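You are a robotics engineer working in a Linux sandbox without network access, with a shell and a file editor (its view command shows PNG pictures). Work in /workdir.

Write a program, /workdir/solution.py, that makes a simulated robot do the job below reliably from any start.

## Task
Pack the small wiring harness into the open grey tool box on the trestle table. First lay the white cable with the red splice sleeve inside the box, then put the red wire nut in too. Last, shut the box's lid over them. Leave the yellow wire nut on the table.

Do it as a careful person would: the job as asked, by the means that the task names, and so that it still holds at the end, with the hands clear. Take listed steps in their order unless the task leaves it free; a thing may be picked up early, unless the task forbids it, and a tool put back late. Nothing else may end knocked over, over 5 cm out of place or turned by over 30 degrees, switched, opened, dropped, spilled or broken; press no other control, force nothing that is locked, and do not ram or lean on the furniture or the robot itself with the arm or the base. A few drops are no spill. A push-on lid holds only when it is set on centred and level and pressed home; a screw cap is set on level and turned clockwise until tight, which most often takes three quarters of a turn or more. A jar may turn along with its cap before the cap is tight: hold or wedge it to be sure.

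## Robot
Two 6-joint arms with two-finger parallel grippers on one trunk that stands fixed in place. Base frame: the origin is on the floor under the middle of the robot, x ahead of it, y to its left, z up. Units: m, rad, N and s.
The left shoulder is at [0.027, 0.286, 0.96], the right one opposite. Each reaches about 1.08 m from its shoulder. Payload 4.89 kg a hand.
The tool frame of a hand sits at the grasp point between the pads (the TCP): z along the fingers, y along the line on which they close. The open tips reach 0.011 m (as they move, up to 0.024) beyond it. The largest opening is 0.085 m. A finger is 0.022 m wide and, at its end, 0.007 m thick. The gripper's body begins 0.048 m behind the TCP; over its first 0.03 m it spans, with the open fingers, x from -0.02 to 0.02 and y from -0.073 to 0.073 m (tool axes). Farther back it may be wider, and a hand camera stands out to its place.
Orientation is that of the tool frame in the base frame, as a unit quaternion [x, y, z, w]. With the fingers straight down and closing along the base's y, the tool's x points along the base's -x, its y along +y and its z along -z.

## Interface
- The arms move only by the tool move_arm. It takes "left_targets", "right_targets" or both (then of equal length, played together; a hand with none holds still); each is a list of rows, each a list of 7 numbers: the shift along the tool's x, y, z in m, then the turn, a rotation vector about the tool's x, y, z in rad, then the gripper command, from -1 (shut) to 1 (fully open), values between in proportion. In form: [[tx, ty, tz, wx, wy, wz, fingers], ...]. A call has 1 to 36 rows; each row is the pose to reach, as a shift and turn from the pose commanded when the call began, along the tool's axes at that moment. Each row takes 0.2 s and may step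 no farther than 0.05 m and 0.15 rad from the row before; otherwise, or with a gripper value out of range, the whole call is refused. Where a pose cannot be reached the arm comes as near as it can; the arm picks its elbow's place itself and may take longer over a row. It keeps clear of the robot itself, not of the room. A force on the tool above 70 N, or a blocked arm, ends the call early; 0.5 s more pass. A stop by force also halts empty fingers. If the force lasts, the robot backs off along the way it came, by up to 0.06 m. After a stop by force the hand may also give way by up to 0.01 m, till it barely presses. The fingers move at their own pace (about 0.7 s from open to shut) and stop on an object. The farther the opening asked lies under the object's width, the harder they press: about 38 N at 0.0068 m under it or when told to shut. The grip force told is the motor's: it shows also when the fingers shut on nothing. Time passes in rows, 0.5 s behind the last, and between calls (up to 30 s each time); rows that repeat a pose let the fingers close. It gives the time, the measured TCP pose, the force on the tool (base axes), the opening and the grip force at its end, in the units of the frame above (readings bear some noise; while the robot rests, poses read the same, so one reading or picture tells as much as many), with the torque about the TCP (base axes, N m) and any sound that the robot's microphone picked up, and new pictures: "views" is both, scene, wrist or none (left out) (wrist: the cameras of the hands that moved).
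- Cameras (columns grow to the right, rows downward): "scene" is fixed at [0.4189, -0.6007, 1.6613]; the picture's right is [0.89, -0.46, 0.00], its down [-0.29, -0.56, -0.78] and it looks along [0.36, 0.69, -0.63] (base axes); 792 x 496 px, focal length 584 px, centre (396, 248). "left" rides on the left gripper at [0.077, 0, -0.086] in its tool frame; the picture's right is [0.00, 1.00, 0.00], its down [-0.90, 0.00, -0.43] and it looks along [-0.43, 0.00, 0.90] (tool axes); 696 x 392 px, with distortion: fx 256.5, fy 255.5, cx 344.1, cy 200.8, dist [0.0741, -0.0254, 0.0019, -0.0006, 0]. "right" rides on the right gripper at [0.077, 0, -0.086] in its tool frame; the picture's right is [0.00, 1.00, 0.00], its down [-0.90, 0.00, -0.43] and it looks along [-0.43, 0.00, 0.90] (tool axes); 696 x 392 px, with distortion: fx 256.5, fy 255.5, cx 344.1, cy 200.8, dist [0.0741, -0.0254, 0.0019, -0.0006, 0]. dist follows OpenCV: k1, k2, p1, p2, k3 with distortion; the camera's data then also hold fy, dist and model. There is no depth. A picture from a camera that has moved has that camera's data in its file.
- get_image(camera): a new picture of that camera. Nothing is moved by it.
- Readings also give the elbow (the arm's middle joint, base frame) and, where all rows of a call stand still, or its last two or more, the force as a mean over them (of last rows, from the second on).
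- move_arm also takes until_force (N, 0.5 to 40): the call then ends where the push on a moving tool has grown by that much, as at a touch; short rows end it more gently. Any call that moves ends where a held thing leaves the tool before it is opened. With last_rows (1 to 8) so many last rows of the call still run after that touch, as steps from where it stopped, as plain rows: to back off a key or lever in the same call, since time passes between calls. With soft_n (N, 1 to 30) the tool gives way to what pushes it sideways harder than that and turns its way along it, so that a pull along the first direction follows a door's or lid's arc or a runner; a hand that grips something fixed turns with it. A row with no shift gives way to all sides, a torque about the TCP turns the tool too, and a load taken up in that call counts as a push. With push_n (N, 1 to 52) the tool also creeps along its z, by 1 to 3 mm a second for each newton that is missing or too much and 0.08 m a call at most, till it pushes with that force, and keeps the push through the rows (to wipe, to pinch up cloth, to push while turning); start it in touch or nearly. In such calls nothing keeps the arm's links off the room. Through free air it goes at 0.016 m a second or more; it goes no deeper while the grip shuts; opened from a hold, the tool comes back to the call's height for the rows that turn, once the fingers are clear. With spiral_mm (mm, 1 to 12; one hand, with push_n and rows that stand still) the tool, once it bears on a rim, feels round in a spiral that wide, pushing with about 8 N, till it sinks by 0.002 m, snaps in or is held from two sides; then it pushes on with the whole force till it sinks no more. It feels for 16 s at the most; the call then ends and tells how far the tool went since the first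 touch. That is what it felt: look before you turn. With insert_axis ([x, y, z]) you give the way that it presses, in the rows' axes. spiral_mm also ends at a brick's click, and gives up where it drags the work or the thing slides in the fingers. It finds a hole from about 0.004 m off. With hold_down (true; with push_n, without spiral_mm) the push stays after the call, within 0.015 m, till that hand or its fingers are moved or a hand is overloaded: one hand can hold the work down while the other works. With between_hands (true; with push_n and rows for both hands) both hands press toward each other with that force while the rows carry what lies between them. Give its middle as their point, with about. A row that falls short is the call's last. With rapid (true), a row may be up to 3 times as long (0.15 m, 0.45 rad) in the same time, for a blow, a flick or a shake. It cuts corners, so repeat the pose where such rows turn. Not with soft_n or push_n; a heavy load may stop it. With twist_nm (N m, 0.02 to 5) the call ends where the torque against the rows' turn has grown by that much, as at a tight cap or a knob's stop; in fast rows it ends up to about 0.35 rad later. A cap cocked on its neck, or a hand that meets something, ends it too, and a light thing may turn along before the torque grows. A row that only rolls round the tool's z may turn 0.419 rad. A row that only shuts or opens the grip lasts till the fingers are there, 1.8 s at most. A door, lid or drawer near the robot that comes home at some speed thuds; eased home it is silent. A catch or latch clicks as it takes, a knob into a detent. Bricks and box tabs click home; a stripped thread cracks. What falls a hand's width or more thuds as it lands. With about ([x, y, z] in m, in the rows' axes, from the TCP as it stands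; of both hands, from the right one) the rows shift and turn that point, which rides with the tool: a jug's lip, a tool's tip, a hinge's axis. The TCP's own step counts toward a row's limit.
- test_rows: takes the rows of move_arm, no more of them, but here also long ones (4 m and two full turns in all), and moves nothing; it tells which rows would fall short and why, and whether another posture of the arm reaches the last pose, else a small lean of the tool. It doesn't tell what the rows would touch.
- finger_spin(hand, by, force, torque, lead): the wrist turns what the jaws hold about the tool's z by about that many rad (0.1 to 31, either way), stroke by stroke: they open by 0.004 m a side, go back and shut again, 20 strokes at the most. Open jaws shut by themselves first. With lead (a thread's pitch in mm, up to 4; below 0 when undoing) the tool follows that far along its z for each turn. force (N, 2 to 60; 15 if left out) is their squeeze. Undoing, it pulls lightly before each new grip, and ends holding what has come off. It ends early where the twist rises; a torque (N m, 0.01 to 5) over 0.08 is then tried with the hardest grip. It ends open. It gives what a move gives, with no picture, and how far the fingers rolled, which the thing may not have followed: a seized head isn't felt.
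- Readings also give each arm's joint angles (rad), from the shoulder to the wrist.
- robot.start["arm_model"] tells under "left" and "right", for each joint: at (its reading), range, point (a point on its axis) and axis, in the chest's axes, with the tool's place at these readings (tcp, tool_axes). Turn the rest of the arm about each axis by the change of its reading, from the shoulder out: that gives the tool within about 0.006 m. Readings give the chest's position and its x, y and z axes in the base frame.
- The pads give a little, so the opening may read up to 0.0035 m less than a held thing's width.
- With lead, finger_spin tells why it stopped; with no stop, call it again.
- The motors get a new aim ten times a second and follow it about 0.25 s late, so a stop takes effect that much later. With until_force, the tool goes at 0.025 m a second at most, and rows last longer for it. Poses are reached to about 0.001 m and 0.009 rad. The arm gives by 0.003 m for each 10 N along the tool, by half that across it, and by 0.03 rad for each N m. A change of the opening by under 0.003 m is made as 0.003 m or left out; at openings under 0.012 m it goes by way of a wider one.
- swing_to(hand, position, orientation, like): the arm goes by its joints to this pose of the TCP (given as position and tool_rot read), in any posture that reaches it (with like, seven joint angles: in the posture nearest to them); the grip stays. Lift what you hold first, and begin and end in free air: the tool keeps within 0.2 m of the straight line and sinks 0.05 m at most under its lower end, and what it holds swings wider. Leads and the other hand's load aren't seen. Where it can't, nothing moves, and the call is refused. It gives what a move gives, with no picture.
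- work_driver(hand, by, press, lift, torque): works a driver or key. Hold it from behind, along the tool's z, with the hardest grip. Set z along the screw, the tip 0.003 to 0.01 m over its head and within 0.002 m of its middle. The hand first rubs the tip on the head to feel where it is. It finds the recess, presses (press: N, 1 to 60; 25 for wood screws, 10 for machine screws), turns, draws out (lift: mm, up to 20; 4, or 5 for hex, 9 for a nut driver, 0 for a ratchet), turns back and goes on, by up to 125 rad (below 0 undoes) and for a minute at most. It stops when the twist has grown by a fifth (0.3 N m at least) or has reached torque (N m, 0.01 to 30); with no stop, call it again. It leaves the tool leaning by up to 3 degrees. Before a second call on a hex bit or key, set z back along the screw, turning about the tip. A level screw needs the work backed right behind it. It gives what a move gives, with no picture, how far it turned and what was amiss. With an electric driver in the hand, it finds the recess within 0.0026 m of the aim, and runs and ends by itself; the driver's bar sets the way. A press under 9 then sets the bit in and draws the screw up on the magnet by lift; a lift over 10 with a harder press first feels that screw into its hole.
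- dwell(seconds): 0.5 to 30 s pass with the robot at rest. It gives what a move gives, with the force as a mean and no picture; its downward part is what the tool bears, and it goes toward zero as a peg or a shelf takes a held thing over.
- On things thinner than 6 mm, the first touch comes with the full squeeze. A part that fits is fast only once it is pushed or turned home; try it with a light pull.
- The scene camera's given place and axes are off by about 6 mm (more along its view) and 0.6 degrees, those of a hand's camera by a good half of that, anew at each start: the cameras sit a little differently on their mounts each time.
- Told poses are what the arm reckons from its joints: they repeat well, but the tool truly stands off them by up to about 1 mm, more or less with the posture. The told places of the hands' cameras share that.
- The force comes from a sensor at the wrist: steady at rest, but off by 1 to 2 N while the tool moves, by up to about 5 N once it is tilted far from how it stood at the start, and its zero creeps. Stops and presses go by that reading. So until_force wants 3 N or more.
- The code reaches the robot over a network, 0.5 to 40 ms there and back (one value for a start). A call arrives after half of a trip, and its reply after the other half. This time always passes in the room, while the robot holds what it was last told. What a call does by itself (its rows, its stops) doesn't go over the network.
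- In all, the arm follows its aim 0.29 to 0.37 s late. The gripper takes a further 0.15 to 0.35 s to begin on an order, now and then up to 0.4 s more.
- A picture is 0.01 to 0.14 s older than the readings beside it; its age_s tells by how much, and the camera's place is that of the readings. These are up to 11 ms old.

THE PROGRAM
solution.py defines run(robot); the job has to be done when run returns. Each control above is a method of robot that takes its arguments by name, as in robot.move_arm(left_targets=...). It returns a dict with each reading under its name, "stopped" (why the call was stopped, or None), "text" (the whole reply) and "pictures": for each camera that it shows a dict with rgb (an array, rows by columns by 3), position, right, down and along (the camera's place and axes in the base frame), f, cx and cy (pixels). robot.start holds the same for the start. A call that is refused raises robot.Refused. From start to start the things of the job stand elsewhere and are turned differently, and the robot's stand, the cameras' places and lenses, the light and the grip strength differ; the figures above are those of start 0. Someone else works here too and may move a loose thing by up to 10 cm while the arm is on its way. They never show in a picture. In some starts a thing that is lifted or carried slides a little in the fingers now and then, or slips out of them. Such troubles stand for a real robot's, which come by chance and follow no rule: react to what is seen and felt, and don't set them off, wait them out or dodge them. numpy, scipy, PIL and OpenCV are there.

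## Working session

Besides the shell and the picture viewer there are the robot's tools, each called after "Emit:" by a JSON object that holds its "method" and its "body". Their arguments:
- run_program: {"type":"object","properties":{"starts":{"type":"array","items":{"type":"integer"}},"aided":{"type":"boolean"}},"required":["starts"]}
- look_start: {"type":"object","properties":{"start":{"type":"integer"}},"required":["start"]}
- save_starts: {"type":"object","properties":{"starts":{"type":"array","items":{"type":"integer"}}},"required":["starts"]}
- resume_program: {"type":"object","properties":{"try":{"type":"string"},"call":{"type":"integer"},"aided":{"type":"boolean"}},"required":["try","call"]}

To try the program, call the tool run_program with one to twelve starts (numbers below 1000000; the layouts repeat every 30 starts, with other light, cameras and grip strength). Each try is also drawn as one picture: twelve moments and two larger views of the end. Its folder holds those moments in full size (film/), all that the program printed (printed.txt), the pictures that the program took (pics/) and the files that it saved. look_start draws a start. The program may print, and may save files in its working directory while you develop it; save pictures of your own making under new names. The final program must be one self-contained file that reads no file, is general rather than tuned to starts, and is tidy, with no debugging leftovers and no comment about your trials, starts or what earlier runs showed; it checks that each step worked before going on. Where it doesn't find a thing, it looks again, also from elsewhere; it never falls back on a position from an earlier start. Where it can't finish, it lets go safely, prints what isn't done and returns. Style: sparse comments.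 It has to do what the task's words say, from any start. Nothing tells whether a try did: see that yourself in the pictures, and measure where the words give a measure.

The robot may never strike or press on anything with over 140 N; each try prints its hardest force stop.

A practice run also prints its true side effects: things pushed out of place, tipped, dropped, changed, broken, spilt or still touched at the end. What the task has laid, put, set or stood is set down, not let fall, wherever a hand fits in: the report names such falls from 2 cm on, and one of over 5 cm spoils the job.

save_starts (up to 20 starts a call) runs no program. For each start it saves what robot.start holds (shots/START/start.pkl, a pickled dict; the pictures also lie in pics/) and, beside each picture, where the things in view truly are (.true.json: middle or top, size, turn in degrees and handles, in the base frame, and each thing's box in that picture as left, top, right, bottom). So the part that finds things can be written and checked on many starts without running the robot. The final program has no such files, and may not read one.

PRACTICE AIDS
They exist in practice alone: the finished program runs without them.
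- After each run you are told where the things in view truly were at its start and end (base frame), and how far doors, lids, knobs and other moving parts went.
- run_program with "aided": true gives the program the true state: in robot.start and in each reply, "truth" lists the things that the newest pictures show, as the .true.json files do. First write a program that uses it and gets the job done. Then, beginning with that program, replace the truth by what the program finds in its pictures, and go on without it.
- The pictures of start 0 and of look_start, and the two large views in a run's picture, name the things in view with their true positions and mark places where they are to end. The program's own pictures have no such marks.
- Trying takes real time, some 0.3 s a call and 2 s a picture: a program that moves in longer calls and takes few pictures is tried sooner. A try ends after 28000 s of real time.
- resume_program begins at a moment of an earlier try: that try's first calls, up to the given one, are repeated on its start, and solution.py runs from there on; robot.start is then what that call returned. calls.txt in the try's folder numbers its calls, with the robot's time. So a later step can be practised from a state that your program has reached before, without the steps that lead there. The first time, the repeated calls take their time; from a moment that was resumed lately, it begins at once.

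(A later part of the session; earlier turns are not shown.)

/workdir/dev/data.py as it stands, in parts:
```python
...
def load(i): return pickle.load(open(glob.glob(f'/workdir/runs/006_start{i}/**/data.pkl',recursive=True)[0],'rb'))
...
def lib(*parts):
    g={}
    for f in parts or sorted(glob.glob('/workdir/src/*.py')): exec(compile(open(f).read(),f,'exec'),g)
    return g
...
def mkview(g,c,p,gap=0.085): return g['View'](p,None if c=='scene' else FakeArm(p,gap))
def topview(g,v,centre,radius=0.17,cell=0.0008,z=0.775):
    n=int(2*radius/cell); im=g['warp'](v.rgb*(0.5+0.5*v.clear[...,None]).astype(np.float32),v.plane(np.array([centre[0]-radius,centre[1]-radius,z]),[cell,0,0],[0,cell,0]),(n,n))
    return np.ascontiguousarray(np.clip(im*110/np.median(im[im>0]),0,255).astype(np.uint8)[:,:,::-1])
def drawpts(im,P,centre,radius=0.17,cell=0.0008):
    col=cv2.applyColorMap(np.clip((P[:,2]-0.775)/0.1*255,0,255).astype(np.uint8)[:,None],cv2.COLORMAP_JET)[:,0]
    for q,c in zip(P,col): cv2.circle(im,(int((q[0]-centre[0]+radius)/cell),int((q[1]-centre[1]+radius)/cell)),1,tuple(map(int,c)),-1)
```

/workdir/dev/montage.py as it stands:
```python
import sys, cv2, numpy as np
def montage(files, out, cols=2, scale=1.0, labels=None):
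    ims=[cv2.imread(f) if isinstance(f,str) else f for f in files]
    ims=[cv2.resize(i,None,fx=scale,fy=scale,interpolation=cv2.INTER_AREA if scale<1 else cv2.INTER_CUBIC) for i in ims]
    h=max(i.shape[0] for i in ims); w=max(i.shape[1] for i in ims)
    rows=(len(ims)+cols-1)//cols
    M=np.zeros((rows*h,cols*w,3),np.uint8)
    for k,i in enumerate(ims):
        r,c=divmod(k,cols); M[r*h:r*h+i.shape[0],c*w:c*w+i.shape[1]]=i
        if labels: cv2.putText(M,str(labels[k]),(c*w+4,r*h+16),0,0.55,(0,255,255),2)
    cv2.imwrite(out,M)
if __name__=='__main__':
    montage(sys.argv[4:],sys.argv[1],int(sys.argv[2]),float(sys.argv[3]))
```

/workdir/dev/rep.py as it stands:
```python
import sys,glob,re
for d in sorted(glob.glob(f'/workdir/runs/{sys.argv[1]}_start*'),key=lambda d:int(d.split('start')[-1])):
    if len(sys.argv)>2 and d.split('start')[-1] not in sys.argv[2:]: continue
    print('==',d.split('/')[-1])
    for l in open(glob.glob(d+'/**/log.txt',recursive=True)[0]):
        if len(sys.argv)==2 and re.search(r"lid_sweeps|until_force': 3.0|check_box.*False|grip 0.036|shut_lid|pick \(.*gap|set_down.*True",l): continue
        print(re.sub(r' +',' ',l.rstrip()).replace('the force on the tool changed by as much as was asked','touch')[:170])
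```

Emit:
{"method": "run_program", "body": {"starts": [90,93,97,101,104,106,110,111,114,117], "aided": true}}

```text
start 90: the program ran to its end; ended at 199 s after 73 calls; force stops 0; side effects: none; picture: runs/009_start90/film.png
truly, at the start (base frame, m): sleeved cable splice middle [0.391, 0.118, 0.78], turned 92.0 degrees; tool box middle [0.889, -0.047, 0.836], turned 4.0 degrees; wire nut middle [0.671, 0.273, 0.788], turned 99.0 degrees; tool box lid middle [0.876, 0.127, 0.992], turned to 105.0 degrees (shut 0.0, open 105.0); screw box middle [0.56, 0.43, 0.872], turned 20.0 degrees; second cleat screw middle [0.52, 0.2, 0.819], slid to 0.0 (shut 0.0, open 0.01); first cleat screw middle [0.47, 0.2, 0.819], slid to 0.0 (shut 0.0, open 0.01)
truly, at the end (base frame, m): tool box middle [0.889, -0.047, 0.836], turned 4.0 degrees; wire nut middle [0.989, -0.032, 0.792], turned 61.0 degrees; tool box lid middle [0.889, -0.048, 0.942], turned to -0.0 degrees (shut 0.0, open 105.0); mesh tape roll middle [0.34, 0.48, 0.851], turned 90.0 degrees
truly, parts that move: tool box lid turns from 0 (shut) to 105 (open) degrees: 105 at the start, -0 to 105 on the way, -0 at the end; second cleat screw slides from 0 (shut) to 10 (open) mm: 0 at the start, 0 to 0 on the way, 0 at the end; first cleat screw slides from 0 (shut) to 10 (open) mm: 0 at the start, 0 to 0 on the way, 0 at the end; screw gun chuck turns from 0 (shut) to 360 (open) degrees: -0 at the start, -0 to -0 on the way, -0 at the end; screw gun direction switch slides from 0 (shut) to 8 (open) mm: 0 at the start, 0 to 0 on the way, 0 at the end; screw gun trigger slides from 0 (shut) to 8 (open) mm: -0 at the start, -0 to -0 on the way, -0 at the end; third cleat screw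 slides from 0 (shut) to 16 (open) mm: -0 at the start, -0 to -0 on the way, -0 at the end; pack five release button turns from 0 (shut) to 12 (open) degrees: -0 at the start, -0 to -0 on the way, -0 at the end

start 93: the program ran to its end; ended at 185 s after 71 calls; force stops 0; side effects: none; picture: runs/009_start93/film.png
truly, at the start (base frame, m): sleeved cable splice middle [0.758, 0.26, 0.78], turned 152.0 degrees; tool box middle [0.74, -0.2, 0.836], turned -90.0 degrees; wire nut middle [0.884, 0.238, 0.788], turned -138.0 degrees; tool box lid middle [0.915, -0.2, 0.992], turned to 105.0 degrees (shut 0.0, open 105.0)
truly, at the end (base frame, m): sleeved cable splice middle [0.744, -0.17, 0.784], turned -90.0 degrees; tool box middle [0.74, -0.2, 0.836], turned -90.0 degrees; wire nut middle [0.79, -0.069, 0.792], turned -125.0 degrees; tool box lid middle [0.739, -0.2, 0.942], turned to -0.0 degrees (shut 0.0, open 105.0)
truly, parts that move: tool box lid turns from 0 (shut) to 105 (open) degrees: 105 at the start, -0 to 105 on the way, -0 at the end; screw gun chuck turns from 0 (shut) to 360 (open) degrees: -0 at the start, -0 to -0 on the way, -0 at the end; screw gun trigger slides from 0 (shut) to 8 (open) mm: -0 at the start, -0 to -0 on the way, -0 at the end; second cleat screw slides from 0 (shut) to 10 (open) mm: 0 at the start, 0 to 0 on the way, 0 at the end; first cleat screw slides from 0 (shut) to 10 (open) mm: 0 at the start, 0 to 0 on the way, 0 at the end; screw gun direction switch slides from 0 (shut) to 8 (open) mm: 0 at the start, 0 to 0 on the way, 0 at the end; third cleat screw slides from 0 (shut) to 16 (open) mm: -0 at the start, -0 to -0 on the way, -0 at the end

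start 97: the program ran to its end; ended at 257 s after 113 calls; force stops 0; side effects: none; picture: runs/009_start97/film.png
truly, at the start (base frame, m): sleeved cable splice middle [0.686, 0.339, 0.78], turned 125.0 degrees; tool box middle [0.69, -0.15, 0.836], turned -90.0 degrees; wire nut middle [0.977, 0.232, 0.788], turned 70.0 degrees; tool box lid middle [0.865, -0.15, 0.992], turned to 105.0 degrees (shut 0.0, open 105.0)
truly, at the end (base frame, m): sleeved cable splice middle [0.697, -0.148, 0.784], turned 89.0 degrees; tool box middle [0.69, -0.15, 0.836], turned -90.0 degrees; wire nut middle [0.73, -0.023, 0.792], turned 76.0 degrees; tool box lid middle [0.689, -0.15, 0.942], turned to -0.0 degrees (shut 0.0, open 105.0)
truly, parts that move: tool box lid turns from 0 (shut) to 105 (open) degrees: 105 at the start, -0 to 105 on the way, -0 at the end; screw gun chuck turns from 0 (shut) to 360 (open) degrees: -0 at the start, -0 to -0 on the way, -0 at the end; first cleat screw slides from 0 (shut) to 10 (open) mm: 0 at the start, 0 to 0 on the way, 0 at the end; third cleat screw slides from 0 (shut) to 16 (open) mm: -0 at the start, -0 to -0 on the way, -0 at the end; screw gun trigger slides from 0 (shut) to 8 (open) mm: -0 at the start, -0 to -0 on the way, -0 at the end; second cleat screw slides from 0 (shut) to 10 (open) mm: 0 at the start, 0 to 0 on the way, 0 at the end; screw gun direction switch slides from 0 (shut) to 8 (open) mm: 0 at the start, 0 to 0 on the way, 0 at the end; pack six release button turns from 0 (shut) to 12 (open) degrees: -0 at the start, -0 to -0 on the way, -0 at the end

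start 101: the program ran to its end; ended at 190 s after 72 calls; force stops 0; side effects: none; picture: runs/009_start101/film.png
truly, at the start (base frame, m): sleeved cable splice middle [0.696, 0.166, 0.78], turned -104.0 degrees; tool box middle [0.69, -0.15, 0.836], turned -90.0 degrees; wire nut middle [0.942, 0.12, 0.788], turned 63.0 degrees; tool box lid middle [0.865, -0.15, 0.992], turned to 105.0 degrees (shut 0.0, open 105.0)
truly, at the end (base frame, m): sleeved cable splice middle [0.676, -0.099, 0.784], turned -120.0 degrees; tool box middle [0.69, -0.15, 0.836], turned -90.0 degrees; wire nut middle [0.737, -0.198, 0.792], turned 131.0 degrees; tool box lid middle [0.689, -0.15, 0.942], turned to -0.0 degrees (shut 0.0, open 105.0)
truly, parts that move: tool box lid turns from 0 (shut) to 105 (open) degrees: 105 at the start, -0 to 105 on the way, -0 at the end; screw gun chuck turns from 0 (shut) to 360 (open) degrees: -0 at the start, -0 to -0 on the way, -0 at the end; screw gun direction switch slides from 0 (shut) to 8 (open) mm: 0 at the start, 0 to 0 on the way, 0 at the end; screw gun trigger slides from 0 (shut) to 8 (open) mm: -0 at the start, -0 to -0 on the way, -0 at the end; pack five release button turns from 0 (shut) to 12 (open) degrees: -0 at the start, -0 to -0 on the way, -0 at the end; third cleat screw slides from 0 (shut) to 16 (open) mm: -0 at the start, -0 to -0 on the way, -0 at the end; second cleat screw slides from 0 (shut) to 10 (open) mm: 0 at the start, 0 to 0 on the way, 0 at the end; first cleat screw slides from 0 (shut) to 10 (open) mm: 0 at the start, 0 to 0 on the way, 0 at the end

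start 104: the program ran to its end; ended at 180 s after 70 calls; force stops 0; side effects: none; picture: runs/009_start104/film.png
truly, at the start (base frame, m): sleeved cable splice middle [0.782, 0.384, 0.78], turned 161.0 degrees; tool box middle [0.717, -0.06, 0.836], turned 82.0 degrees; wire nut middle [0.886, 0.254, 0.788], turned 3.0 degrees; tool box lid middle [0.544, -0.035, 0.992], turned to 105.0 degrees (shut 0.0, open 105.0)
truly, at the end (base frame, m): sleeved cable splice middle [0.711, 0.01, 0.784], turned -128.0 degrees; tool box middle [0.717, -0.06, 0.837], turned 82.0 degrees; wire nut middle [0.716, -0.044, 0.792], turned -67.0 degrees; tool box lid middle [0.718, -0.06, 0.942], turned to -0.0 degrees (shut 0.0, open 105.0)
truly, parts that move: tool box lid turns from 0 (shut) to 105 (open) degrees: 105 at the start, -0 to 105 on the way, -0 at the end; screw gun chuck turns from 0 (shut) to 360 (open) degrees: -0 at the start, -0 to -0 on the way, -0 at the end; second cleat screw slides from 0 (shut) to 10 (open) mm: 0 at the start, 0 to 0 on the way, 0 at the end; third cleat screw slides from 0 (shut) to 16 (open) mm: -0 at the start, -0 to -0 on the way, -0 at the end; first cleat screw slides from 0 (shut) to 10 (open) mm: 0 at the start, 0 to 0 on the way, 0 at the end; screw gun direction switch slides from 0 (shut) to 8 (open) mm: 0 at the start, 0 to 0 on the way, 0 at the end; screw gun trigger slides from 0 (shut) to 8 (open) mm: -0 at the start, -0 to -0 on the way, -0 at the end; pack five release button turns from 0 (shut) to 12 (open) degrees: -0 at the start, -0 to -0 on the way, -0 at the end

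start 106: the program ran to its end; ended at 198 s after 75 calls; force stops 0; side effects: none; picture: runs/009_start106/film.png
truly, at the start (base frame, m): sleeved cable splice middle [0.679, 0.226, 0.78], turned 143.0 degrees; tool box middle [0.69, -0.1, 0.836], turned -90.0 degrees; wire nut middle [0.952, 0.205, 0.788], turned -23.0 degrees; tool box lid middle [0.865, -0.1, 0.992], turned to 105.0 degrees (shut 0.0, open 105.0)
truly, at the end (base frame, m): sleeved cable splice middle [0.676, -0.066, 0.784], turned 90.0 degrees; tool box middle [0.69, -0.1, 0.836], turned -90.0 degrees; wire nut middle [0.676, -0.191, 0.792], turned -93.0 degrees; tool box lid middle [0.689, -0.1, 0.942], turned to -0.0 degrees (shut 0.0, open 105.0)
truly, parts that move: tool box lid turns from 0 (shut) to 105 (open) degrees: 105 at the start, -0 to 105 on the way, -0 at the end; screw gun chuck turns from 0 (shut) to 360 (open) degrees: -0 at the start, -0 to -0 on the way, -0 at the end; screw gun direction switch slides from 0 (shut) to 8 (open) mm: 0 at the start, 0 to 0 on the way, 0 at the end; screw gun trigger slides from 0 (shut) to 8 (open) mm: -0 at the start, -0 to -0 on the way, -0 at the end; pack five release button turns from 0 (shut) to 12 (open) degrees: -0 at the start, -0 to -0 on the way, -0 at the end; third cleat screw slides from 0 (shut) to 16 (open) mm: -0 at the start, -0 to -0 on the way, -0 at the end; second cleat screw slides from 0 (shut) to 10 (open) mm: 0 at the start, 0 to 0 on the way, 0 at the end; first cleat screw slides from 0 (shut) to 10 (open) mm: 0 at the start, 0 to 0 on the way, 0 at the end

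start 110: the program ran to its end; ended at 406 s after 174 calls; force stops 0; side effects: none; picture: runs/009_start110/film.png
truly, at the start (base frame, m): sleeved cable splice middle [0.421, -0.016, 0.78], turned 77.0 degrees; tool box middle [0.892, 0.022, 0.836], turned -170.0 degrees; wire nut middle [0.53, 0.311, 0.788], turned 137.0 degrees; tool box lid middle [0.922, -0.15, 0.992], turned to 105.0 degrees (shut 0.0, open 105.0)
truly, at the end (base frame, m): sleeved cable splice middle [0.82, 0.01, 0.784], turned 40.0 degrees; tool box middle [0.892, 0.023, 0.837], turned -170.0 degrees; wire nut middle [0.972, 0.036, 0.792], turned -125.0 degrees; tool box lid middle [0.892, 0.024, 0.942], turned to -0.0 degrees (shut 0.0, open 105.0); screw box middle [0.51, 0.48, 0.872], turned 20.0 degrees
truly, parts that move: tool box lid turns from 0 (shut) to 105 (open) degrees: 105 at the start, -0 to 105 on the way, -0 at the end; screw gun chuck turns from 0 (shut) to 360 (open) degrees: -0 at the start, -0 to -0 on the way, -0 at the end; screw gun direction switch slides from 0 (shut) to 8 (open) mm: 0 at the start, 0 to 0 on the way, 0 at the end; second cleat screw slides from 0 (shut) to 10 (open) mm: 0 at the start, 0 to 0 on the way, 0 at the end; first cleat screw slides from 0 (shut) to 10 (open) mm: 0 at the start, 0 to 0 on the way, 0 at the end; third cleat screw slides from 0 (shut) to 16 (open) mm: -0 at the start, -0 to -0 on the way, -0 at the end; screw gun trigger slides from 0 (shut) to 8 (open) mm: -0 at the start, -0 to -0 on the way, -0 at the end; pack five release button turns from 0 (shut) to 12 (open) degrees: -0 at the start, -0 to -0 on the way, -0 at the end

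start 111: the program ran to its end; ended at 335 s after 131 calls; force stops 0; side effects: none; picture: runs/009_start111/film.png
truly, at the start (base frame, m): sleeved cable splice middle [0.452, -0.062, 0.78], turned -50.0 degrees; tool box middle [0.861, -0.032, 0.836], turned 5.0 degrees; wire nut middle [0.501, 0.144, 0.788], turned 64.0 degrees; tool box lid middle [0.845, 0.142, 0.992], turned to 105.0 degrees (shut 0.0, open 105.0); drywall rasp middle [0.34, 0.21, 0.798], turned 95.0 degrees
truly, at the end (base frame, m): sleeved cable splice middle [0.866, -0.028, 0.784], turned 5.0 degrees; tool box middle [0.861, -0.032, 0.836], turned 5.0 degrees; wire nut middle [0.739, -0.038, 0.792], turned 141.0 degrees; tool box lid middle [0.861, -0.033, 0.942], turned to -0.0 degrees (shut 0.0, open 105.0); mesh tape roll middle [0.34, 0.48, 0.851], turned 90.0 degrees
truly, parts that move: tool box lid turns from 0 (shut) to 105 (open) degrees: 105 at the start, -0 to 105 on the way, -0 at the end; screw gun chuck turns from 0 (shut) to 360 (open) degrees: -0 at the start, -0 to -0 on the way, -0 at the end; second cleat screw slides from 0 (shut) to 10 (open) mm: 0 at the start, 0 to 0 on the way, 0 at the end; first cleat screw slides from 0 (shut) to 10 (open) mm: 0 at the start, 0 to 0 on the way, 0 at the end; third cleat screw slides from 0 (shut) to 16 (open) mm: -0 at the start, -0 to -0 on the way, -0 at the end; screw gun direction switch slides from 0 (shut) to 8 (open) mm: 0 at the start, 0 to 0 on the way, 0 at the end; screw gun trigger slides from 0 (shut) to 8 (open) mm: -0 at the start, -0 to -0 on the way, -0 at the end; table charger switch turns from 0 (shut) to 52 (open) degrees: -0 at the start, -0 to -0 on the way, -0 at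 the end

start 114: the program ran to its end; ended at 224 s after 93 calls; force stops 0; side effects: none; picture: runs/009_start114/film.png
truly, at the start (base frame, m): sleeved cable splice middle [0.711, 0.023, 0.78], turned -48.0 degrees; tool box middle [0.667, -0.342, 0.836], turned -96.0 degrees; wire nut middle [0.967, 0.183, 0.788], turned -76.0 degrees; tool box lid middle [0.841, -0.36, 0.992], turned to 105.0 degrees (shut 0.0, open 105.0)
truly, at the end (base frame, m): sleeved cable splice middle [0.683, -0.294, 0.784], turned -66.0 degrees; tool box middle [0.667, -0.342, 0.837], turned -96.0 degrees; wire nut middle [0.644, -0.37, 0.792], turned -155.0 degrees; tool box lid middle [0.666, -0.342, 0.942], turned to -0.0 degrees (shut 0.0, open 105.0)
truly, parts that move: tool box lid turns from 0 (shut) to 105 (open) degrees: 105 at the start, -0 to 105 on the way, -0 at the end; screw gun chuck turns from 0 (shut) to 360 (open) degrees: -0 at the start, -0 to -0 on the way, -0 at the end; screw gun direction switch slides from 0 (shut) to 8 (open) mm: 0 at the start, 0 to 0 on the way, 0 at the end; screw gun trigger slides from 0 (shut) to 8 (open) mm: -0 at the start, -0 to -0 on the way, -0 at the end; pack five release button turns from 0 (shut) to 12 (open) degrees: -0 at the start, -0 to -0 on the way, -0 at the end; third cleat screw slides from 0 (shut) to 16 (open) mm: -0 at the start, -0 to -0 on the way, -0 at the end; second cleat screw slides from 0 (shut) to 10 (open) mm: 0 at the start, 0 to 0 on the way, 0 at the end; first cleat screw slides from 0 (shut) to 10 (open) mm: 0 at the start, 0 to 0 on the way, 0 at the end

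start 117: the program did not end by itself; ended at 138 s after 75 calls; force stops 0; side effects: none; picture: runs/009_start117/film.png
truly, at the start (base frame, m): sleeved cable splice middle [0.692, 0.15, 0.78], turned -117.0 degrees; tool box middle [0.692, -0.284, 0.836], turned 88.0 degrees; wire nut middle [0.97, 0.379, 0.788], turned 41.0 degrees; tool box lid middle [0.517, -0.278, 0.992], turned to 105.0 degrees (shut 0.0, open 105.0)
truly, at the end (base frame, m): sleeved cable splice middle [0.68, -0.232, 0.784], turned -122.0 degrees; tool box middle [0.692, -0.284, 0.837], turned 88.0 degrees; wire nut middle [0.97, 0.379, 0.788], turned 41.0 degrees; tool box lid middle [0.517, -0.278, 0.992], turned to 105.0 degrees (shut 0.0, open 105.0); second cleat screw middle [0.9, 0.33, 0.819], slid to 0.0 (shut 0.0, open 0.01); first cleat screw middle [0.9, 0.38, 0.819], slid to 0.0 (shut 0.0, open 0.01); third cleat screw middle [0.9, 0.28, 0.808], slid to -0.0 (shut 0.0, open 0.016); single wall box middle [1.04, 0.25, 0.81], turned 10.0 degrees; wire nut middle [0.9, 0.205, 0.788], turned 0.0 degrees; screw box middle [1.13, 0.29, 0.872], turned -70.0 degrees; screw gun chuck middle [0.914, 0.146, 0.807], turned to -0.0 degrees (shut 0.0, open 360.0); seam tape roll middle [1.03, 0.47, 0.799], turned 0.0 degrees; drywall rasp middle [0.91, 0.51, 0.798], turned 5.0 degrees; screw box middle [1.13, 0.29, 0.807], turned -80.0 degrees; screwdriver middle [0.94, 0.585, 0.787], turned 2.0 degrees; screw gun trigger middle [0.954, 0.054, 0.809], slid to -0.0 (shut 0.0, open 0.008)
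truly, parts that move: tool box lid turns from 0 (shut) to 105 (open) degrees: 105 at the start, 105 to 105 on the way, 105 at the end; screw gun chuck turns from 0 (shut) to 360 (open) degrees: -0 at the start, -0 to -0 on the way, -0 at the end; screw gun direction switch slides from 0 (shut) to 8 (open) mm: 0 at the start, 0 to 0 on the way, 0 at the end; screw gun trigger slides from 0 (shut) to 8 (open) mm: -0 at the start, -0 to -0 on the way, -0 at the end; pack five release button turns from 0 (shut) to 12 (open) degrees: -0 at the start, -0 to -0 on the way, -0 at the end; third cleat screw slides from 0 (shut) to 16 (open) mm: -0 at the start, -0 to -0 on the way, -0 at the end; first cleat screw slides from 0 (shut) to 10 (open) mm: 0 at the start, 0 to 0 on the way, 0 at the end; pack six release button turns from 0 (shut) to 12 (open) degrees: -0 at the start, -0 to -0 on the way, -0 at the end
```

```bash
cd /workdir; python3 dev/rep.py 009 117 110 111 97 114 | grep -v "lid_sweeps\|until_force': 3.0\|check_box.*False\|grip 0.036\|pick (" | cut -c1-165; cat runs/009_start117/printed.txt | tail -5; tail -3 runs/009_start117/calls.txt | cut -c1-200; free -m
```

```text
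== 009_start97
[ 5.7] find_box (6.0s) [ 0.6973 -0.1474] 269.1 err [7.3 2.6] -0.9
[ 28.9] measure (1.3s) the cable [0.6857 0.3395 0.7818] yaw 125 ground 0.775 mount [ 2.1 1.6 -0.6] miss 0.5 pts 54 ERR [-0.3 0.5 1.8]
[ 28.9] handling (0.1s) left [0.6857 0.3395 0.801 ] z [ 0. 0. -1.] y [-0.82 -0.57 0. ] cost 3.2
[ 49.9] grip 0 -> 0.0 [0.6856 0.3397 0.8015] F [0.4 0.1 0.3]
[ 57.4] measure (0.3s) the cable at [0.6857 0.3395 0.7818]: none
[ 70.7] measure (1.5s) the cable [0.6571 0.2878 0.7818] yaw 125 ground 0.775 mount [ 1.6 1.8 -0.4] miss 0.5 pts 111 ERR [ 0.1 -0.2 1.8]
[ 70.7] handling (0.2s) left [0.6737 0.2639 0.8033] z [-0.2 0.28 -0.94] y [0.82 0.57 0. ] cost 9.8
[ 87.9] grip 0 -> 0.012 [0.6737 0.2635 0.8033] F [0. 0.5 0.2]
[ 89.4] . left {} [0.6865 0.2464 0.8614] F [-0.4 0.4 -0.5] gap 0.0 stopped in row 5 (left hand): the held thing left the tool; the commanded pose is now the []
[ 91.8] measure (0.3s) the cable at [0.6865 0.2464 0.775 ]: none
[ 105.1] measure (1.2s) the cable [0.6614 0.2829 0.7819] yaw 125 ground 0.775 mount [ 2.4 1.8 -0.2] miss 0.5 pts 73 ERR [-0.6 0.9 1.9]
[ 105.1] handling (0.1s) left [0.6478 0.3026 0.8025] z [ 0.1 -0.14 -0.98] y [0.82 0.57 0. ] cost 6.3
[ 123.0] grip 0 -> 0.012 [0.6476 0.3027 0.8022] F [ 0.2 -0.1 -0.3]
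[ 140.9] . left {'until_force': 4.0} [ 0.698 -0.1236 0.8073] F [ 0.7 -0.1 0.1] gap 0.012 stopped in row 9 (left hand): touch; the c []
[ 146.1] set_down (0.0s) True at [ 0.6977 -0.1235 0.8067] local [-0.024 -0. 0.0317]
[ 146.1] pack (6.6s) the cable [-0.0015 -0.0023 0.011 ]
[ 165.3] measure (1.3s) the red wire nut [0.9772 0.2326 0.7814] yaw 75 ground 0.775 mount [ 2.2 1.5 -2.3] miss 0.7 pts 2890 ERR [ 0.2 0.6 -6.6]
[ 165.3] handling (1.4s) left [0.974 0.2307 0.8025] z [ 0.15 0.09 -0.98] y [-0.5 0.87 0. ] cost 20.4
[ 182.1] grip 0 -> 0.0153 [0.974 0.2301 0.8026] F [-0.4 -0.2 0.1]
[ 205.0] set_down (0.0s) True at [ 0.7267 -0.0255 0.8072] local [-0.1224 0.0274 0.0322]
[ 205.0] pack (4.5s) the red wire nut [-0.1238 0.0315 0.011 ]
[ 242.4] lid_height (0.0s) 0.006856164219178895
[ 244.6] . right {'push_n': 15.0} [ 0.6356 -0.1469 0.9786] F [-5.1 -1.3 14.3] gap 0.0 None []
[ 244.6] !! heard: click
[ 248.2] lid_height (0.0s) 5.6164219178866936e-05
[ 249.8] shut_lid (1.4s)
[ 257.2] cpu 18.9
== 009_start110
[ 5.5] find_box (6.2s) [0.8953 0.0233] 189.9 err [3.3 1.3] -0.1
[ 30.2] measure (1.3s) the cable [ 0.4221 -0.0149 0.7817] yaw 78 ground 0.775 mount [ 1.4 0.1 -1.3] miss 0.6 pts 222 ERR [1.1 1.1 1.7]
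[ 30.2] handling (0.2s) left [0.4272 0.0085 0.8025] z [-0.04 -0.17 -0.98] y [ 0.98 -0.21 0. ] cost 7.5
[ 46.7] grip 0 -> 0.0 [0.4276 0.0083 0.8021] F [0.1 0. 0. ]
[ 54.8] measure (0.4s) the cable at [ 0.4221 -0.0149 0.7817]: none
[ 68.1] measure (1.3s) the cable [0.3961 0.0792 0.7813] yaw 77 ground 0.775 mount [ 1.4 0.5 -2.6] miss 0.5 pts 234 ERR [1.1 1.2 1.3]
[ 68.1] handling (0.1s) left [0.3961 0.0792 0.801 ] z [ 0. 0. -1.] y [ 0.98 -0.22 0. ] cost 2.7
[ 86.0] grip 0 -> 0.012 [0.3961 0.0791 0.8008] F [-0.3 0.5 -0.2]
[ 109.3] set_down (0.0s) True at [0.8214 0.0103 0.8057] local [0.075 0. 0.0307]
[ 109.3] pack (4.6s) the cable [0.0765 0.0002 0.011 ]
[ 124.9] measure (1.3s) the red wire nut [0.5306 0.3117 0.7817] yaw 150 ground 0.775 mount [ 1.2 -0.2 -1.2] miss 0.3 pts 2222 ERR [ 0.6 0.7 -6.3]
[ 124.9] handling (3.8s) left [0.5306 0.3081 0.8025] z [ 0. 0.17 -0.98] y [-1. 0. 0.] cost 21.1
[ 141.0] . left {'until_force': 6.0} [0.5315 0.3017 0.8375] F [0. 0.6 1.1] gap 0.0364 stopped in row 3 (left hand): touch; the c []
[ 158.3] measure (0.5s) the red wire nut at [0.5306 0.3117 0.7817]: none
[ 171.6] measure (0.6s) the red wire nut at [0.5306 0.3117 0.7817]: none
[ 174.4] measure (0.3s) the red wire nut at [0.7 0.2 0.775]: none
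[ 184.9] measure (0.3s) the red wire nut at [ 0.7 -0.1 0.775]: none
[ 194.8] measure (0.3s) the red wire nut at [0.7 0.42 0.775]: none
[ 202.9] measure (0.3s) the red wire nut at [ 0.7 -0.4 0.775]: none
[ 214.1] measure (0.2s) the red wire nut at [0.95 0.2 0.775]: none
[ 226.7] measure (0.2s) the red wire nut at [ 0.95 -0.1 0.775]: none
[ 237.9] measure (0.2s) the red wire nut at [0.95 0.42 0.775]: none
[ 249.9] measure (0.2s) the red wire nut at [ 0.95 -0.4 0.775]: none
[ 259.7] measure (0.4s) the red wire nut at [0.45 0.2 0.775]: none
[ 267.1] measure (0.4s) the red wire nut at [ 0.45 -0.1 0.775]: none
[ 274.2] measure (0.3s) the red wire nut at [0.45 0.42 0.775]: none
[ 280.7] measure (0.3s) the red wire nut at [ 0.45 -0.4 0.775]: none
[ 288.3] measure (0.2s) the red wire nut at [0.7997 0.5602 0.782 ]: none
[ 291.5] measure (0.3s) the red wire nut at [0.7768 0.2758 0.782 ]: none
[ 306.3] measure (1.2s) the red wire nut [0.5304 0.3118 0.7813] yaw 144 ground 0.775 mount [ 1.2 -0. -3. ] miss 0.5 pts 2241 ERR [ 0.4 0.8 -6.7]
[ 306.3] handling (2.2s) left [0.5293 0.3196 0.8025] z [ 0.03 -0.17 -0.98] y [-0.99 -0.15 0. ] cost 18.5
[ 324.6] grip 0 -> 0.0152 [0.5282 0.3198 0.8027] F [0.4 0. 0.8]
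[ 355.4] set_down (0.0s) True at [0.959 0.0341 0.8097] local [-0.0646 0.0004 0.0347]
[ 355.4] pack (15.0s) the red wire nut [-0.0772 -0.0004 0.011 ]
[ 386.8] !! heard: click
[ 393.6] lid_height (0.0s) -0.0014495423640953353
[ 395.9] . right {'push_n': 15.0} [0.7345 0.0572 0.977 ] F [-2. -1. 15.6] gap 0.0 None []
[ 399.5] lid_height (0.0s) -0.0015236934620815878
[ 401.2] shut_lid (1.5s)
[ 405.7] cpu 27.6
== 009_start111
[ 5.1] find_box (5.8s) [ 0.8653 -0.028 ] 5.1 err [4.3 4. ] 0.1
[ 28.7] measure (1.3s) the cable [ 0.4526 -0.0621 0.7819] yaw 130 ground 0.775 mount [-3.6 -3.2 -1.1] miss 0.7 pts 204 ERR [ 0.6 -0.1 1.9]
[ 28.7] handling (0.9s) left none
[ 28.7] handling (0.2s) right [ 0.4373 -0.0437 0.8025] z [ 0.11 -0.13 -0.98] y [0.77 0.64 0. ] cost 7.1
[ 53.1] grip 0 -> 0.0122 [ 0.4374 -0.0429 0.8027] F [-0.3 0.8 0.9]
[ 71.2] . right {'until_force': 4.0} [ 0.8418 -0.0298 0.8064] F [0.1 0.7 0.5] gap 0.0122 stopped in row 8 (right hand): touch; the []
[ 76.4] set_down (0.0s) True at [ 0.8414 -0.0301 0.8066] local [-0.0239 0. 0.0316]
[ 76.4] pack (3.6s) the cable [0.0017 0.0012 0.011 ]
[ 98.7] measure (1.2s) the red wire nut [0.5019 0.1422 0.7821] yaw 59 ground 0.775 mount [-3.1 -3.2 -0.4] miss 0.6 pts 914 ERR [ 0.9 -1.8 -5.9]
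[ 98.7] handling (1.4s) left none
[ 98.7] handling (1.3s) right [0.4998 0.1348 0.8025] z [ 0.05 0.17 -0.98] y [-0.96 0.28 0. ] cost 13.1
[ 120.8] . right {'until_force': 4.0} [0.4994 0.1342 0.8058] F [ 0.5 0.1 -0.3] gap 0.0361 stopped in row 8 (right hand): touch; the []
[ 145.8] measure (1.1s) the red wire nut [0.5018 0.1423 0.7821] yaw -138 ground 0.775 mount [-3.1 -3.4 -0.2] miss 0.7 pts 931 ERR [ 0.8 -1.7 -5.9]
[ 145.8] handling (1.3s) left none
[ 145.8] handling (1.3s) right [0.5018 0.1423 0.801 ] z [ 0. 0. -1.] y [-0.98 -0.21 0. ] cost 19.7
[ 166.3] . right {'until_force': 6.0} [0.5026 0.1418 0.8356] F [0.6 1. 0.5] gap 0.0361 stopped in row 3 (right hand): touch; the []
[ 192.3] measure (1.2s) the red wire nut [0.5017 0.1424 0.7821] yaw -153 ground 0.775 mount [-3. -3.3 -0.5] miss 0.7 pts 904 ERR [ 0.7 -1.6 -5.9]
[ 192.3] handling (1.5s) left none
[ 192.3] handling (1.1s) right [0.4975 0.136 0.8025] z [ 0.1 0.14 -0.98] y [-0.83 0.55 0. ] cost 11.3
[ 211.2] . right {'until_force': 6.0} [0.4946 0.1314 0.8337] F [0.2 0.4 1.2] gap 0.0357 stopped in row 3 (right hand): touch; the []
[ 235.8] measure (1.2s) the red wire nut [0.5019 0.1424 0.7818] yaw 48 ground 0.775 mount [-3. -3.1 -1.4] miss 0.6 pts 872 ERR [ 0.9 -1.6 -6.2]
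[ 235.8] handling (1.4s) left none
[ 235.8] handling (1.3s) right [0.5022 0.1347 0.8025] z [-0.01 0.17 -0.98] y [-1. -0.05 0. ] cost 17.1
[ 260.9] grip 0 -> 0.0148 [0.502 0.1346 0.8027] F [ 1.3 -0.6 -0.6]
[ 279.6] . right {'until_force': 4.0} [ 0.7478 -0.0402 0.8067] F [ 0.4 0. -0.1] gap 0.0148 stopped in row 9 (right hand): touch; the []
[ 284.6] set_down (0.0s) True at [ 0.7484 -0.0403 0.8067] local [-0.1176 -0.002 0.0317]
[ 284.6] pack (17.1s) the red wire nut [-0.131 -0.0015 0.011 ]
[ 322.4] lid_height (0.0s) 0.006874580399539476
[ 324.6] . left {'push_n': 15.0} [ 0.7206 -0.1039 0.9793] F [ 1.8 -4.3 15.8] gap 0.0 None []
[ 324.6] !! heard: click
[ 328.0] lid_height (0.0s) 0.0007745803995393707
[ 329.6] shut_lid (1.4s)
[ 335.2] cpu 28.3
== 009_start114
[ 5.8] find_box (5.8s) [ 0.6627 -0.3414] 264.4 err [-4.3 0.6] 0.4
[ 30.2] measure (1.2s) the cable [0.7104 0.0231 0.7829] yaw 132 ground 0.775 mount [ 1.3 -3.5 2.8] miss 0.5 pts 155 ERR [-0.6 0.1 2.9]
[ 30.2] handling (0.3s) left [0.7128 0.0206 0.8025] z [-0.12 0.13 -0.98] y [0.74 0.67 0. ] cost 7.5
[ 46.3] grip 0 -> 0.0 [0.713 0.0205 0.8034] F [-0.2 0.5 0.1]
[ 54.1] measure (0.3s) the cable at [0.7104 0.0231 0.7829]: none
[ 67.8] measure (1.1s) the cable [0.7444 0.0973 0.7825] yaw 133 ground 0.775 mount [ 1.4 -3.4 1.4] miss 0.5 pts 612 ERR [-0.6 0.3 2.5]
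[ 67.8] handling (0.3s) left [0.742 0.0999 0.8025] z [ 0.12 -0.13 -0.98] y [0.73 0.68 0. ] cost 5.4
[ 85.2] grip 0 -> 0.0121 [0.7417 0.1003 0.8032] F [-0.7 0.5 0.7]
[ 108.1] set_down (0.0s) True at [ 0.681 -0.2899 0.8065] local [-0.0531 0.0132 0.0315]
[ 108.1] pack (4.5s) the cable [-0.0449 0.0161 0.011 ]
[ 132.2] measure (1.2s) the red wire nut [0.9667 0.1831 0.7821] yaw 102 ground 0.775 mount [ 1.1 -3.4 -0.6] miss 0.6 pts 2719 ERR [-0.3 0.1 -5.9]
[ 132.2] handling (1.7s) left [0.9671 0.1829 0.8025] z [ 0.17 -0.05 -0.98] y [0.3 0.95 0. ] cost 19.7
[ 150.5] grip 0 -> 0.0156 [0.9671 0.1833 0.8025] F [-1. 0.1 0.7]
[ 176.2] set_down (0.0s) True at [ 0.6457 -0.3589 0.8109] local [ 0.0191 -0.0152 0.0359]
[ 176.2] pack (4.5s) the red wire nut [ 0.0367 -0.02 0.011 ]
[ 213.2] lid_height (0.0s) 0.006858169045773854
[ 215.4] . right {'push_n': 15.0} [ 0.5959 -0.3836 0.9791] F [-5.6 0.4 13.8] gap 0.0 None []
[ 215.4] !! heard: click
[ 219.2] lid_height (0.0s) 0.0005362736568849114
[ 220.9] shut_lid (1.5s)
[ 223.9] cpu 16.7
== 009_start117
[ 6.1] find_box (5.8s) [ 0.694 -0.2813] 88.3 err [2. 2.7] 0.3
[ 29.9] measure (1.2s) the cable [0.6932 0.1503 0.7813] yaw 63 ground 0.775 mount [-0.1 2.4 -2.6] miss 0.4 pts 47 ERR [1.2 0.3 1.3]
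[ 29.9] handling (0.8s) left [0.6969 0.1574 0.8033] z [-0.16 -0.3 -0.94] y [-0.89 0.46 0. ] cost 13.8
[ 51.4] grip 0 -> 0.0121 [0.6965 0.1578 0.8037] F [0.5 0.4 0.6]
[ 70.0] . left {'until_force': 4.0} [ 0.6848 -0.2243 0.8094] F [1. 0.3 1.1] gap 0.0121 stopped in row 9 (left hand): touch; the c []
[ 75.2] set_down (0.0s) True at [ 0.6847 -0.224 0.8081] local [0.057 0.011 0.0331]
[ 75.2] pack (3.4s) the cable [0.0473 0.0155 0.011 ]
[ 93.8] measure (0.3s) the red wire nut at [1.2215 0.0565 0.782 ]: none
[ 96.8] measure (0.2s) the red wire nut at [0.9853 0.0461 0.782 ]: none
[ 115.5] measure (0.3s) the red wire nut at [ 1.2453 -0.0008 0.782 ]: none
[ 119.6] measure (0.2s) the red wire nut at [0.9508 0.508 0.782 ]: none
73 133.6 s move_arm
74 138.1 s move_arm
75 138.2 s get_image
               total        used        free      shared  buff/cache   available
Mem:            3984         265        3813          13          59        3719
Swap:              0           0           0
```

```bash
cd /workdir && ls runs/009_start111/pics | head -70 | tr '\n' ' '; cat runs/009_start111/pics/$(ls runs/009_start111/pics | grep json | sed -n 8p) | tr -d '\n ' | cut -c1-500; echo; grep -n get_image runs/009_start111/calls.txt | tr '\n' ';' | sed 's/ s get_image//g' | cut -c1-900; echo;  grep get_image runs/009_start110/calls.txt | tr '\n' ';' | sed 's/ s get_image//g' | cut -c1-900; ls runs/009_start110/pics | wc -l
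```

```text
000_left.json 000_left.png 000_right.json 000_right.png 000_scene.json 000_scene.png 002_left.json 002_left.png 005_right.json 005_right.png 006_scene.json 006_scene.png 010_left.json 010_left.png 013_left.json 013_left.png 015_left.json 015_left.png 017_left.json 017_left.png 019_left.json 019_left.png 022_left.json 022_left.png 028_right.json 028_right.png 036_right.json 036_right.png 037_scene.json 037_scene.png 044_right.json 044_right.png 048_left.json 048_left.png 050_left.json 050_left.png 052_left.json 052_left.png 054_left.json 054_left.png 057_left.json 057_left.png 060_left.json 060_left.png 066_right.json 066_right.png 074_left.json 074_left.png 076_left.json 076_left.png 078_left.json 078_left.png 080_left.json 080_left.png 082_left.json 082_left.png 085_left.json 085_left.png 090_right.json 090_right.png 097_left.json 097_left.png 099_left.json 099_left.png 101_left.json 101_left.png 103_left.json 103_left.png 105_left.json 105_left.png {"position":[0.4914,-0.0589,1.0852],"right":[0.3448,0.9387,-0.0012],"down":[0.919,-0.3373,0.2044],"along":[0.1914,-0.0716,-0.9789],"f":256.5,"cx":344.1,"cy":200.8,"fy":255.5,"dist":[0.0741,-0.0254,0.0019,-0.0006,0],"model":"radial","age_s":0.042}

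2:2 2.3;4:4 5.1;5:5 5.1;8:8 17.4;10:10 19.0;12:12 20.6;14:14 22.3;16:16 23.9;18:18 28.7;22:22 46.1;28:28 60.5;29:29 60.5;34:34 76.4;37:37 86.0;39:39 87.6;41:41 89.2;43:43 90.8;45:45 92.5;47:47 98.7;51:51 116.2;57:57 133.3;59:59 134.9;61:61 136.6;63:63 138.2;65:65 139.8;67:67 145.8;71:71 164.5;76:76 179.6;78:78 181.2;80:80 182.8;82:82 184.5;84:84 186.1;86:86 192.3;90:90 209.3;95:95 223.1;97:97 224.7;99:99 226.3;101:101 228.0;103:103 229.6;105:105 235.8;109:109 253.9;115:115 268.9;116:116 268.9;121:121 284.6;

2 3.0;4 5.5;5 5.5;8 18.4;10 20.1;12 21.8;14 23.6;16 25.3;18 30.2;21 39.5;28 54.8;30 57.0;32 58.0;34 59.7;36 61.4;38 63.1;40 68.1;43 79.0;49 93.6;50 93.7;55 109.4;57 113.1;59 114.8;61 116.5;63 118.2;65 120.0;67 124.9;70 139.2;74 146.5;76 148.2;78 149.9;80 151.7;82 153.4;84 158.3;86 159.6;88 161.3;90 163.0;92 164.7;94 166.4;96 171.6;98 174.5;101 184.9;104 194.8;107 202.9;110 214.1;113 226.7;116 238.0;119 249.9;122 259.7;125 267.1;128 274.2;131 280.7;134 288.3;136 291.5;138 294.5;140 296.2;142 298.0;144 299.7;146 301.4;148 306.3;151 317.3;158 339.4;159 339.4;164 355.4;
134
```

```bash
cd /workdir && cat >> dev/data.py <<'E'
def pics(run):
    out=[]
    for f in sorted(glob.glob(f'/workdir/runs/{run}/pics/*.png'),key=lambda f:(int(f.split('/')[-1].split('_')[0]),f)):
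        p=json.load(open(f[:-4]+'.json')); p['rgb']=cv2.imread(f)[:,:,::-1]; n,c=f.split('/')[-1][:-4].split('_'); out.append((int(n),c,p))
    return out
def stereo_sets(run):
    """runs of five wrist pictures with one orientation, plus the next picture"""
    P=[q for q in pics(run) if q[1]!='scene']; S=[]; i=0
    while i+4<len(P):
        e=[np.array(q[2]['position']) for q in P[i:i+5]]
        if np.abs(np.array(e[1:])-e[0]-[[.04,0,0],[0,.04,0],[-.04,0,0],[0,-.04,0]]).max()<0.006: S.append(P[i:i+6]); i+=5
        else: i+=1
    return S
E
cat > dev/t_rel2.py <<'E'
from data import *
g=lib(); ims=[]; L=[]
for run,c,ks in (('009_start111',[0.501,0.144,0.782],(1,2)),('009_start110',[0.53,0.311,0.782],(2,3))):
    S=stereo_sets(run); c=np.array(c)
    for k in ks:
        V=[mkview(g,cam,p) for n,cam,p in S[k]]; P=g['relief'](V[:5],c)
        im=topview(g,V[0],c,0.1,0.0005); ims.append(im.copy()); drawpts(im,P,c,0.1,0.0005); ims.append(im); ims.append(topview(g,V[5],c,0.1,0.0005)); L+=[f'{run[-3:]} {S[k][0][0]}']*3
        b=g['Box'](0.89,0,0); print(run,k,[ [round(r,2) for r,pl,pa in g['sightings'](g['Nut'],v,b) if np.linalg.norm(pl-c)<0.03] for v in V], [v.eye.round(2) for v in (V[0],V[5])])
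montage(ims,'view/a.png',3,0.9,L)
E
python3 dev/t_rel2.py
```

```text
009_start111 1 [[0.51], [1.0], [1.0], [1.0], [1.0], [0.86]] [array([0.5 , 0.15, 1.08]), array([0.51, 0.15, 1.09])]
009_start111 2 [[1.0], [0.93], [1.0], [0.65], [0.79], [1.0]] [array([0.5 , 0.14, 1.08]), array([0.5 , 0.14, 1.09])]
009_start110 2 [[0.38], [0.51], [0.51], [0.65], [0.65], [0.38]] [array([0.53, 0.31, 1.09]), array([0.54, 0.31, 1.08])]
009_start110 3 [[0.38], [0.51], [0.44], [0.58], [0.65], [0.24]] [array([0.53, 0.31, 1.08]), array([0.53, 0.31, 1.09])]
```

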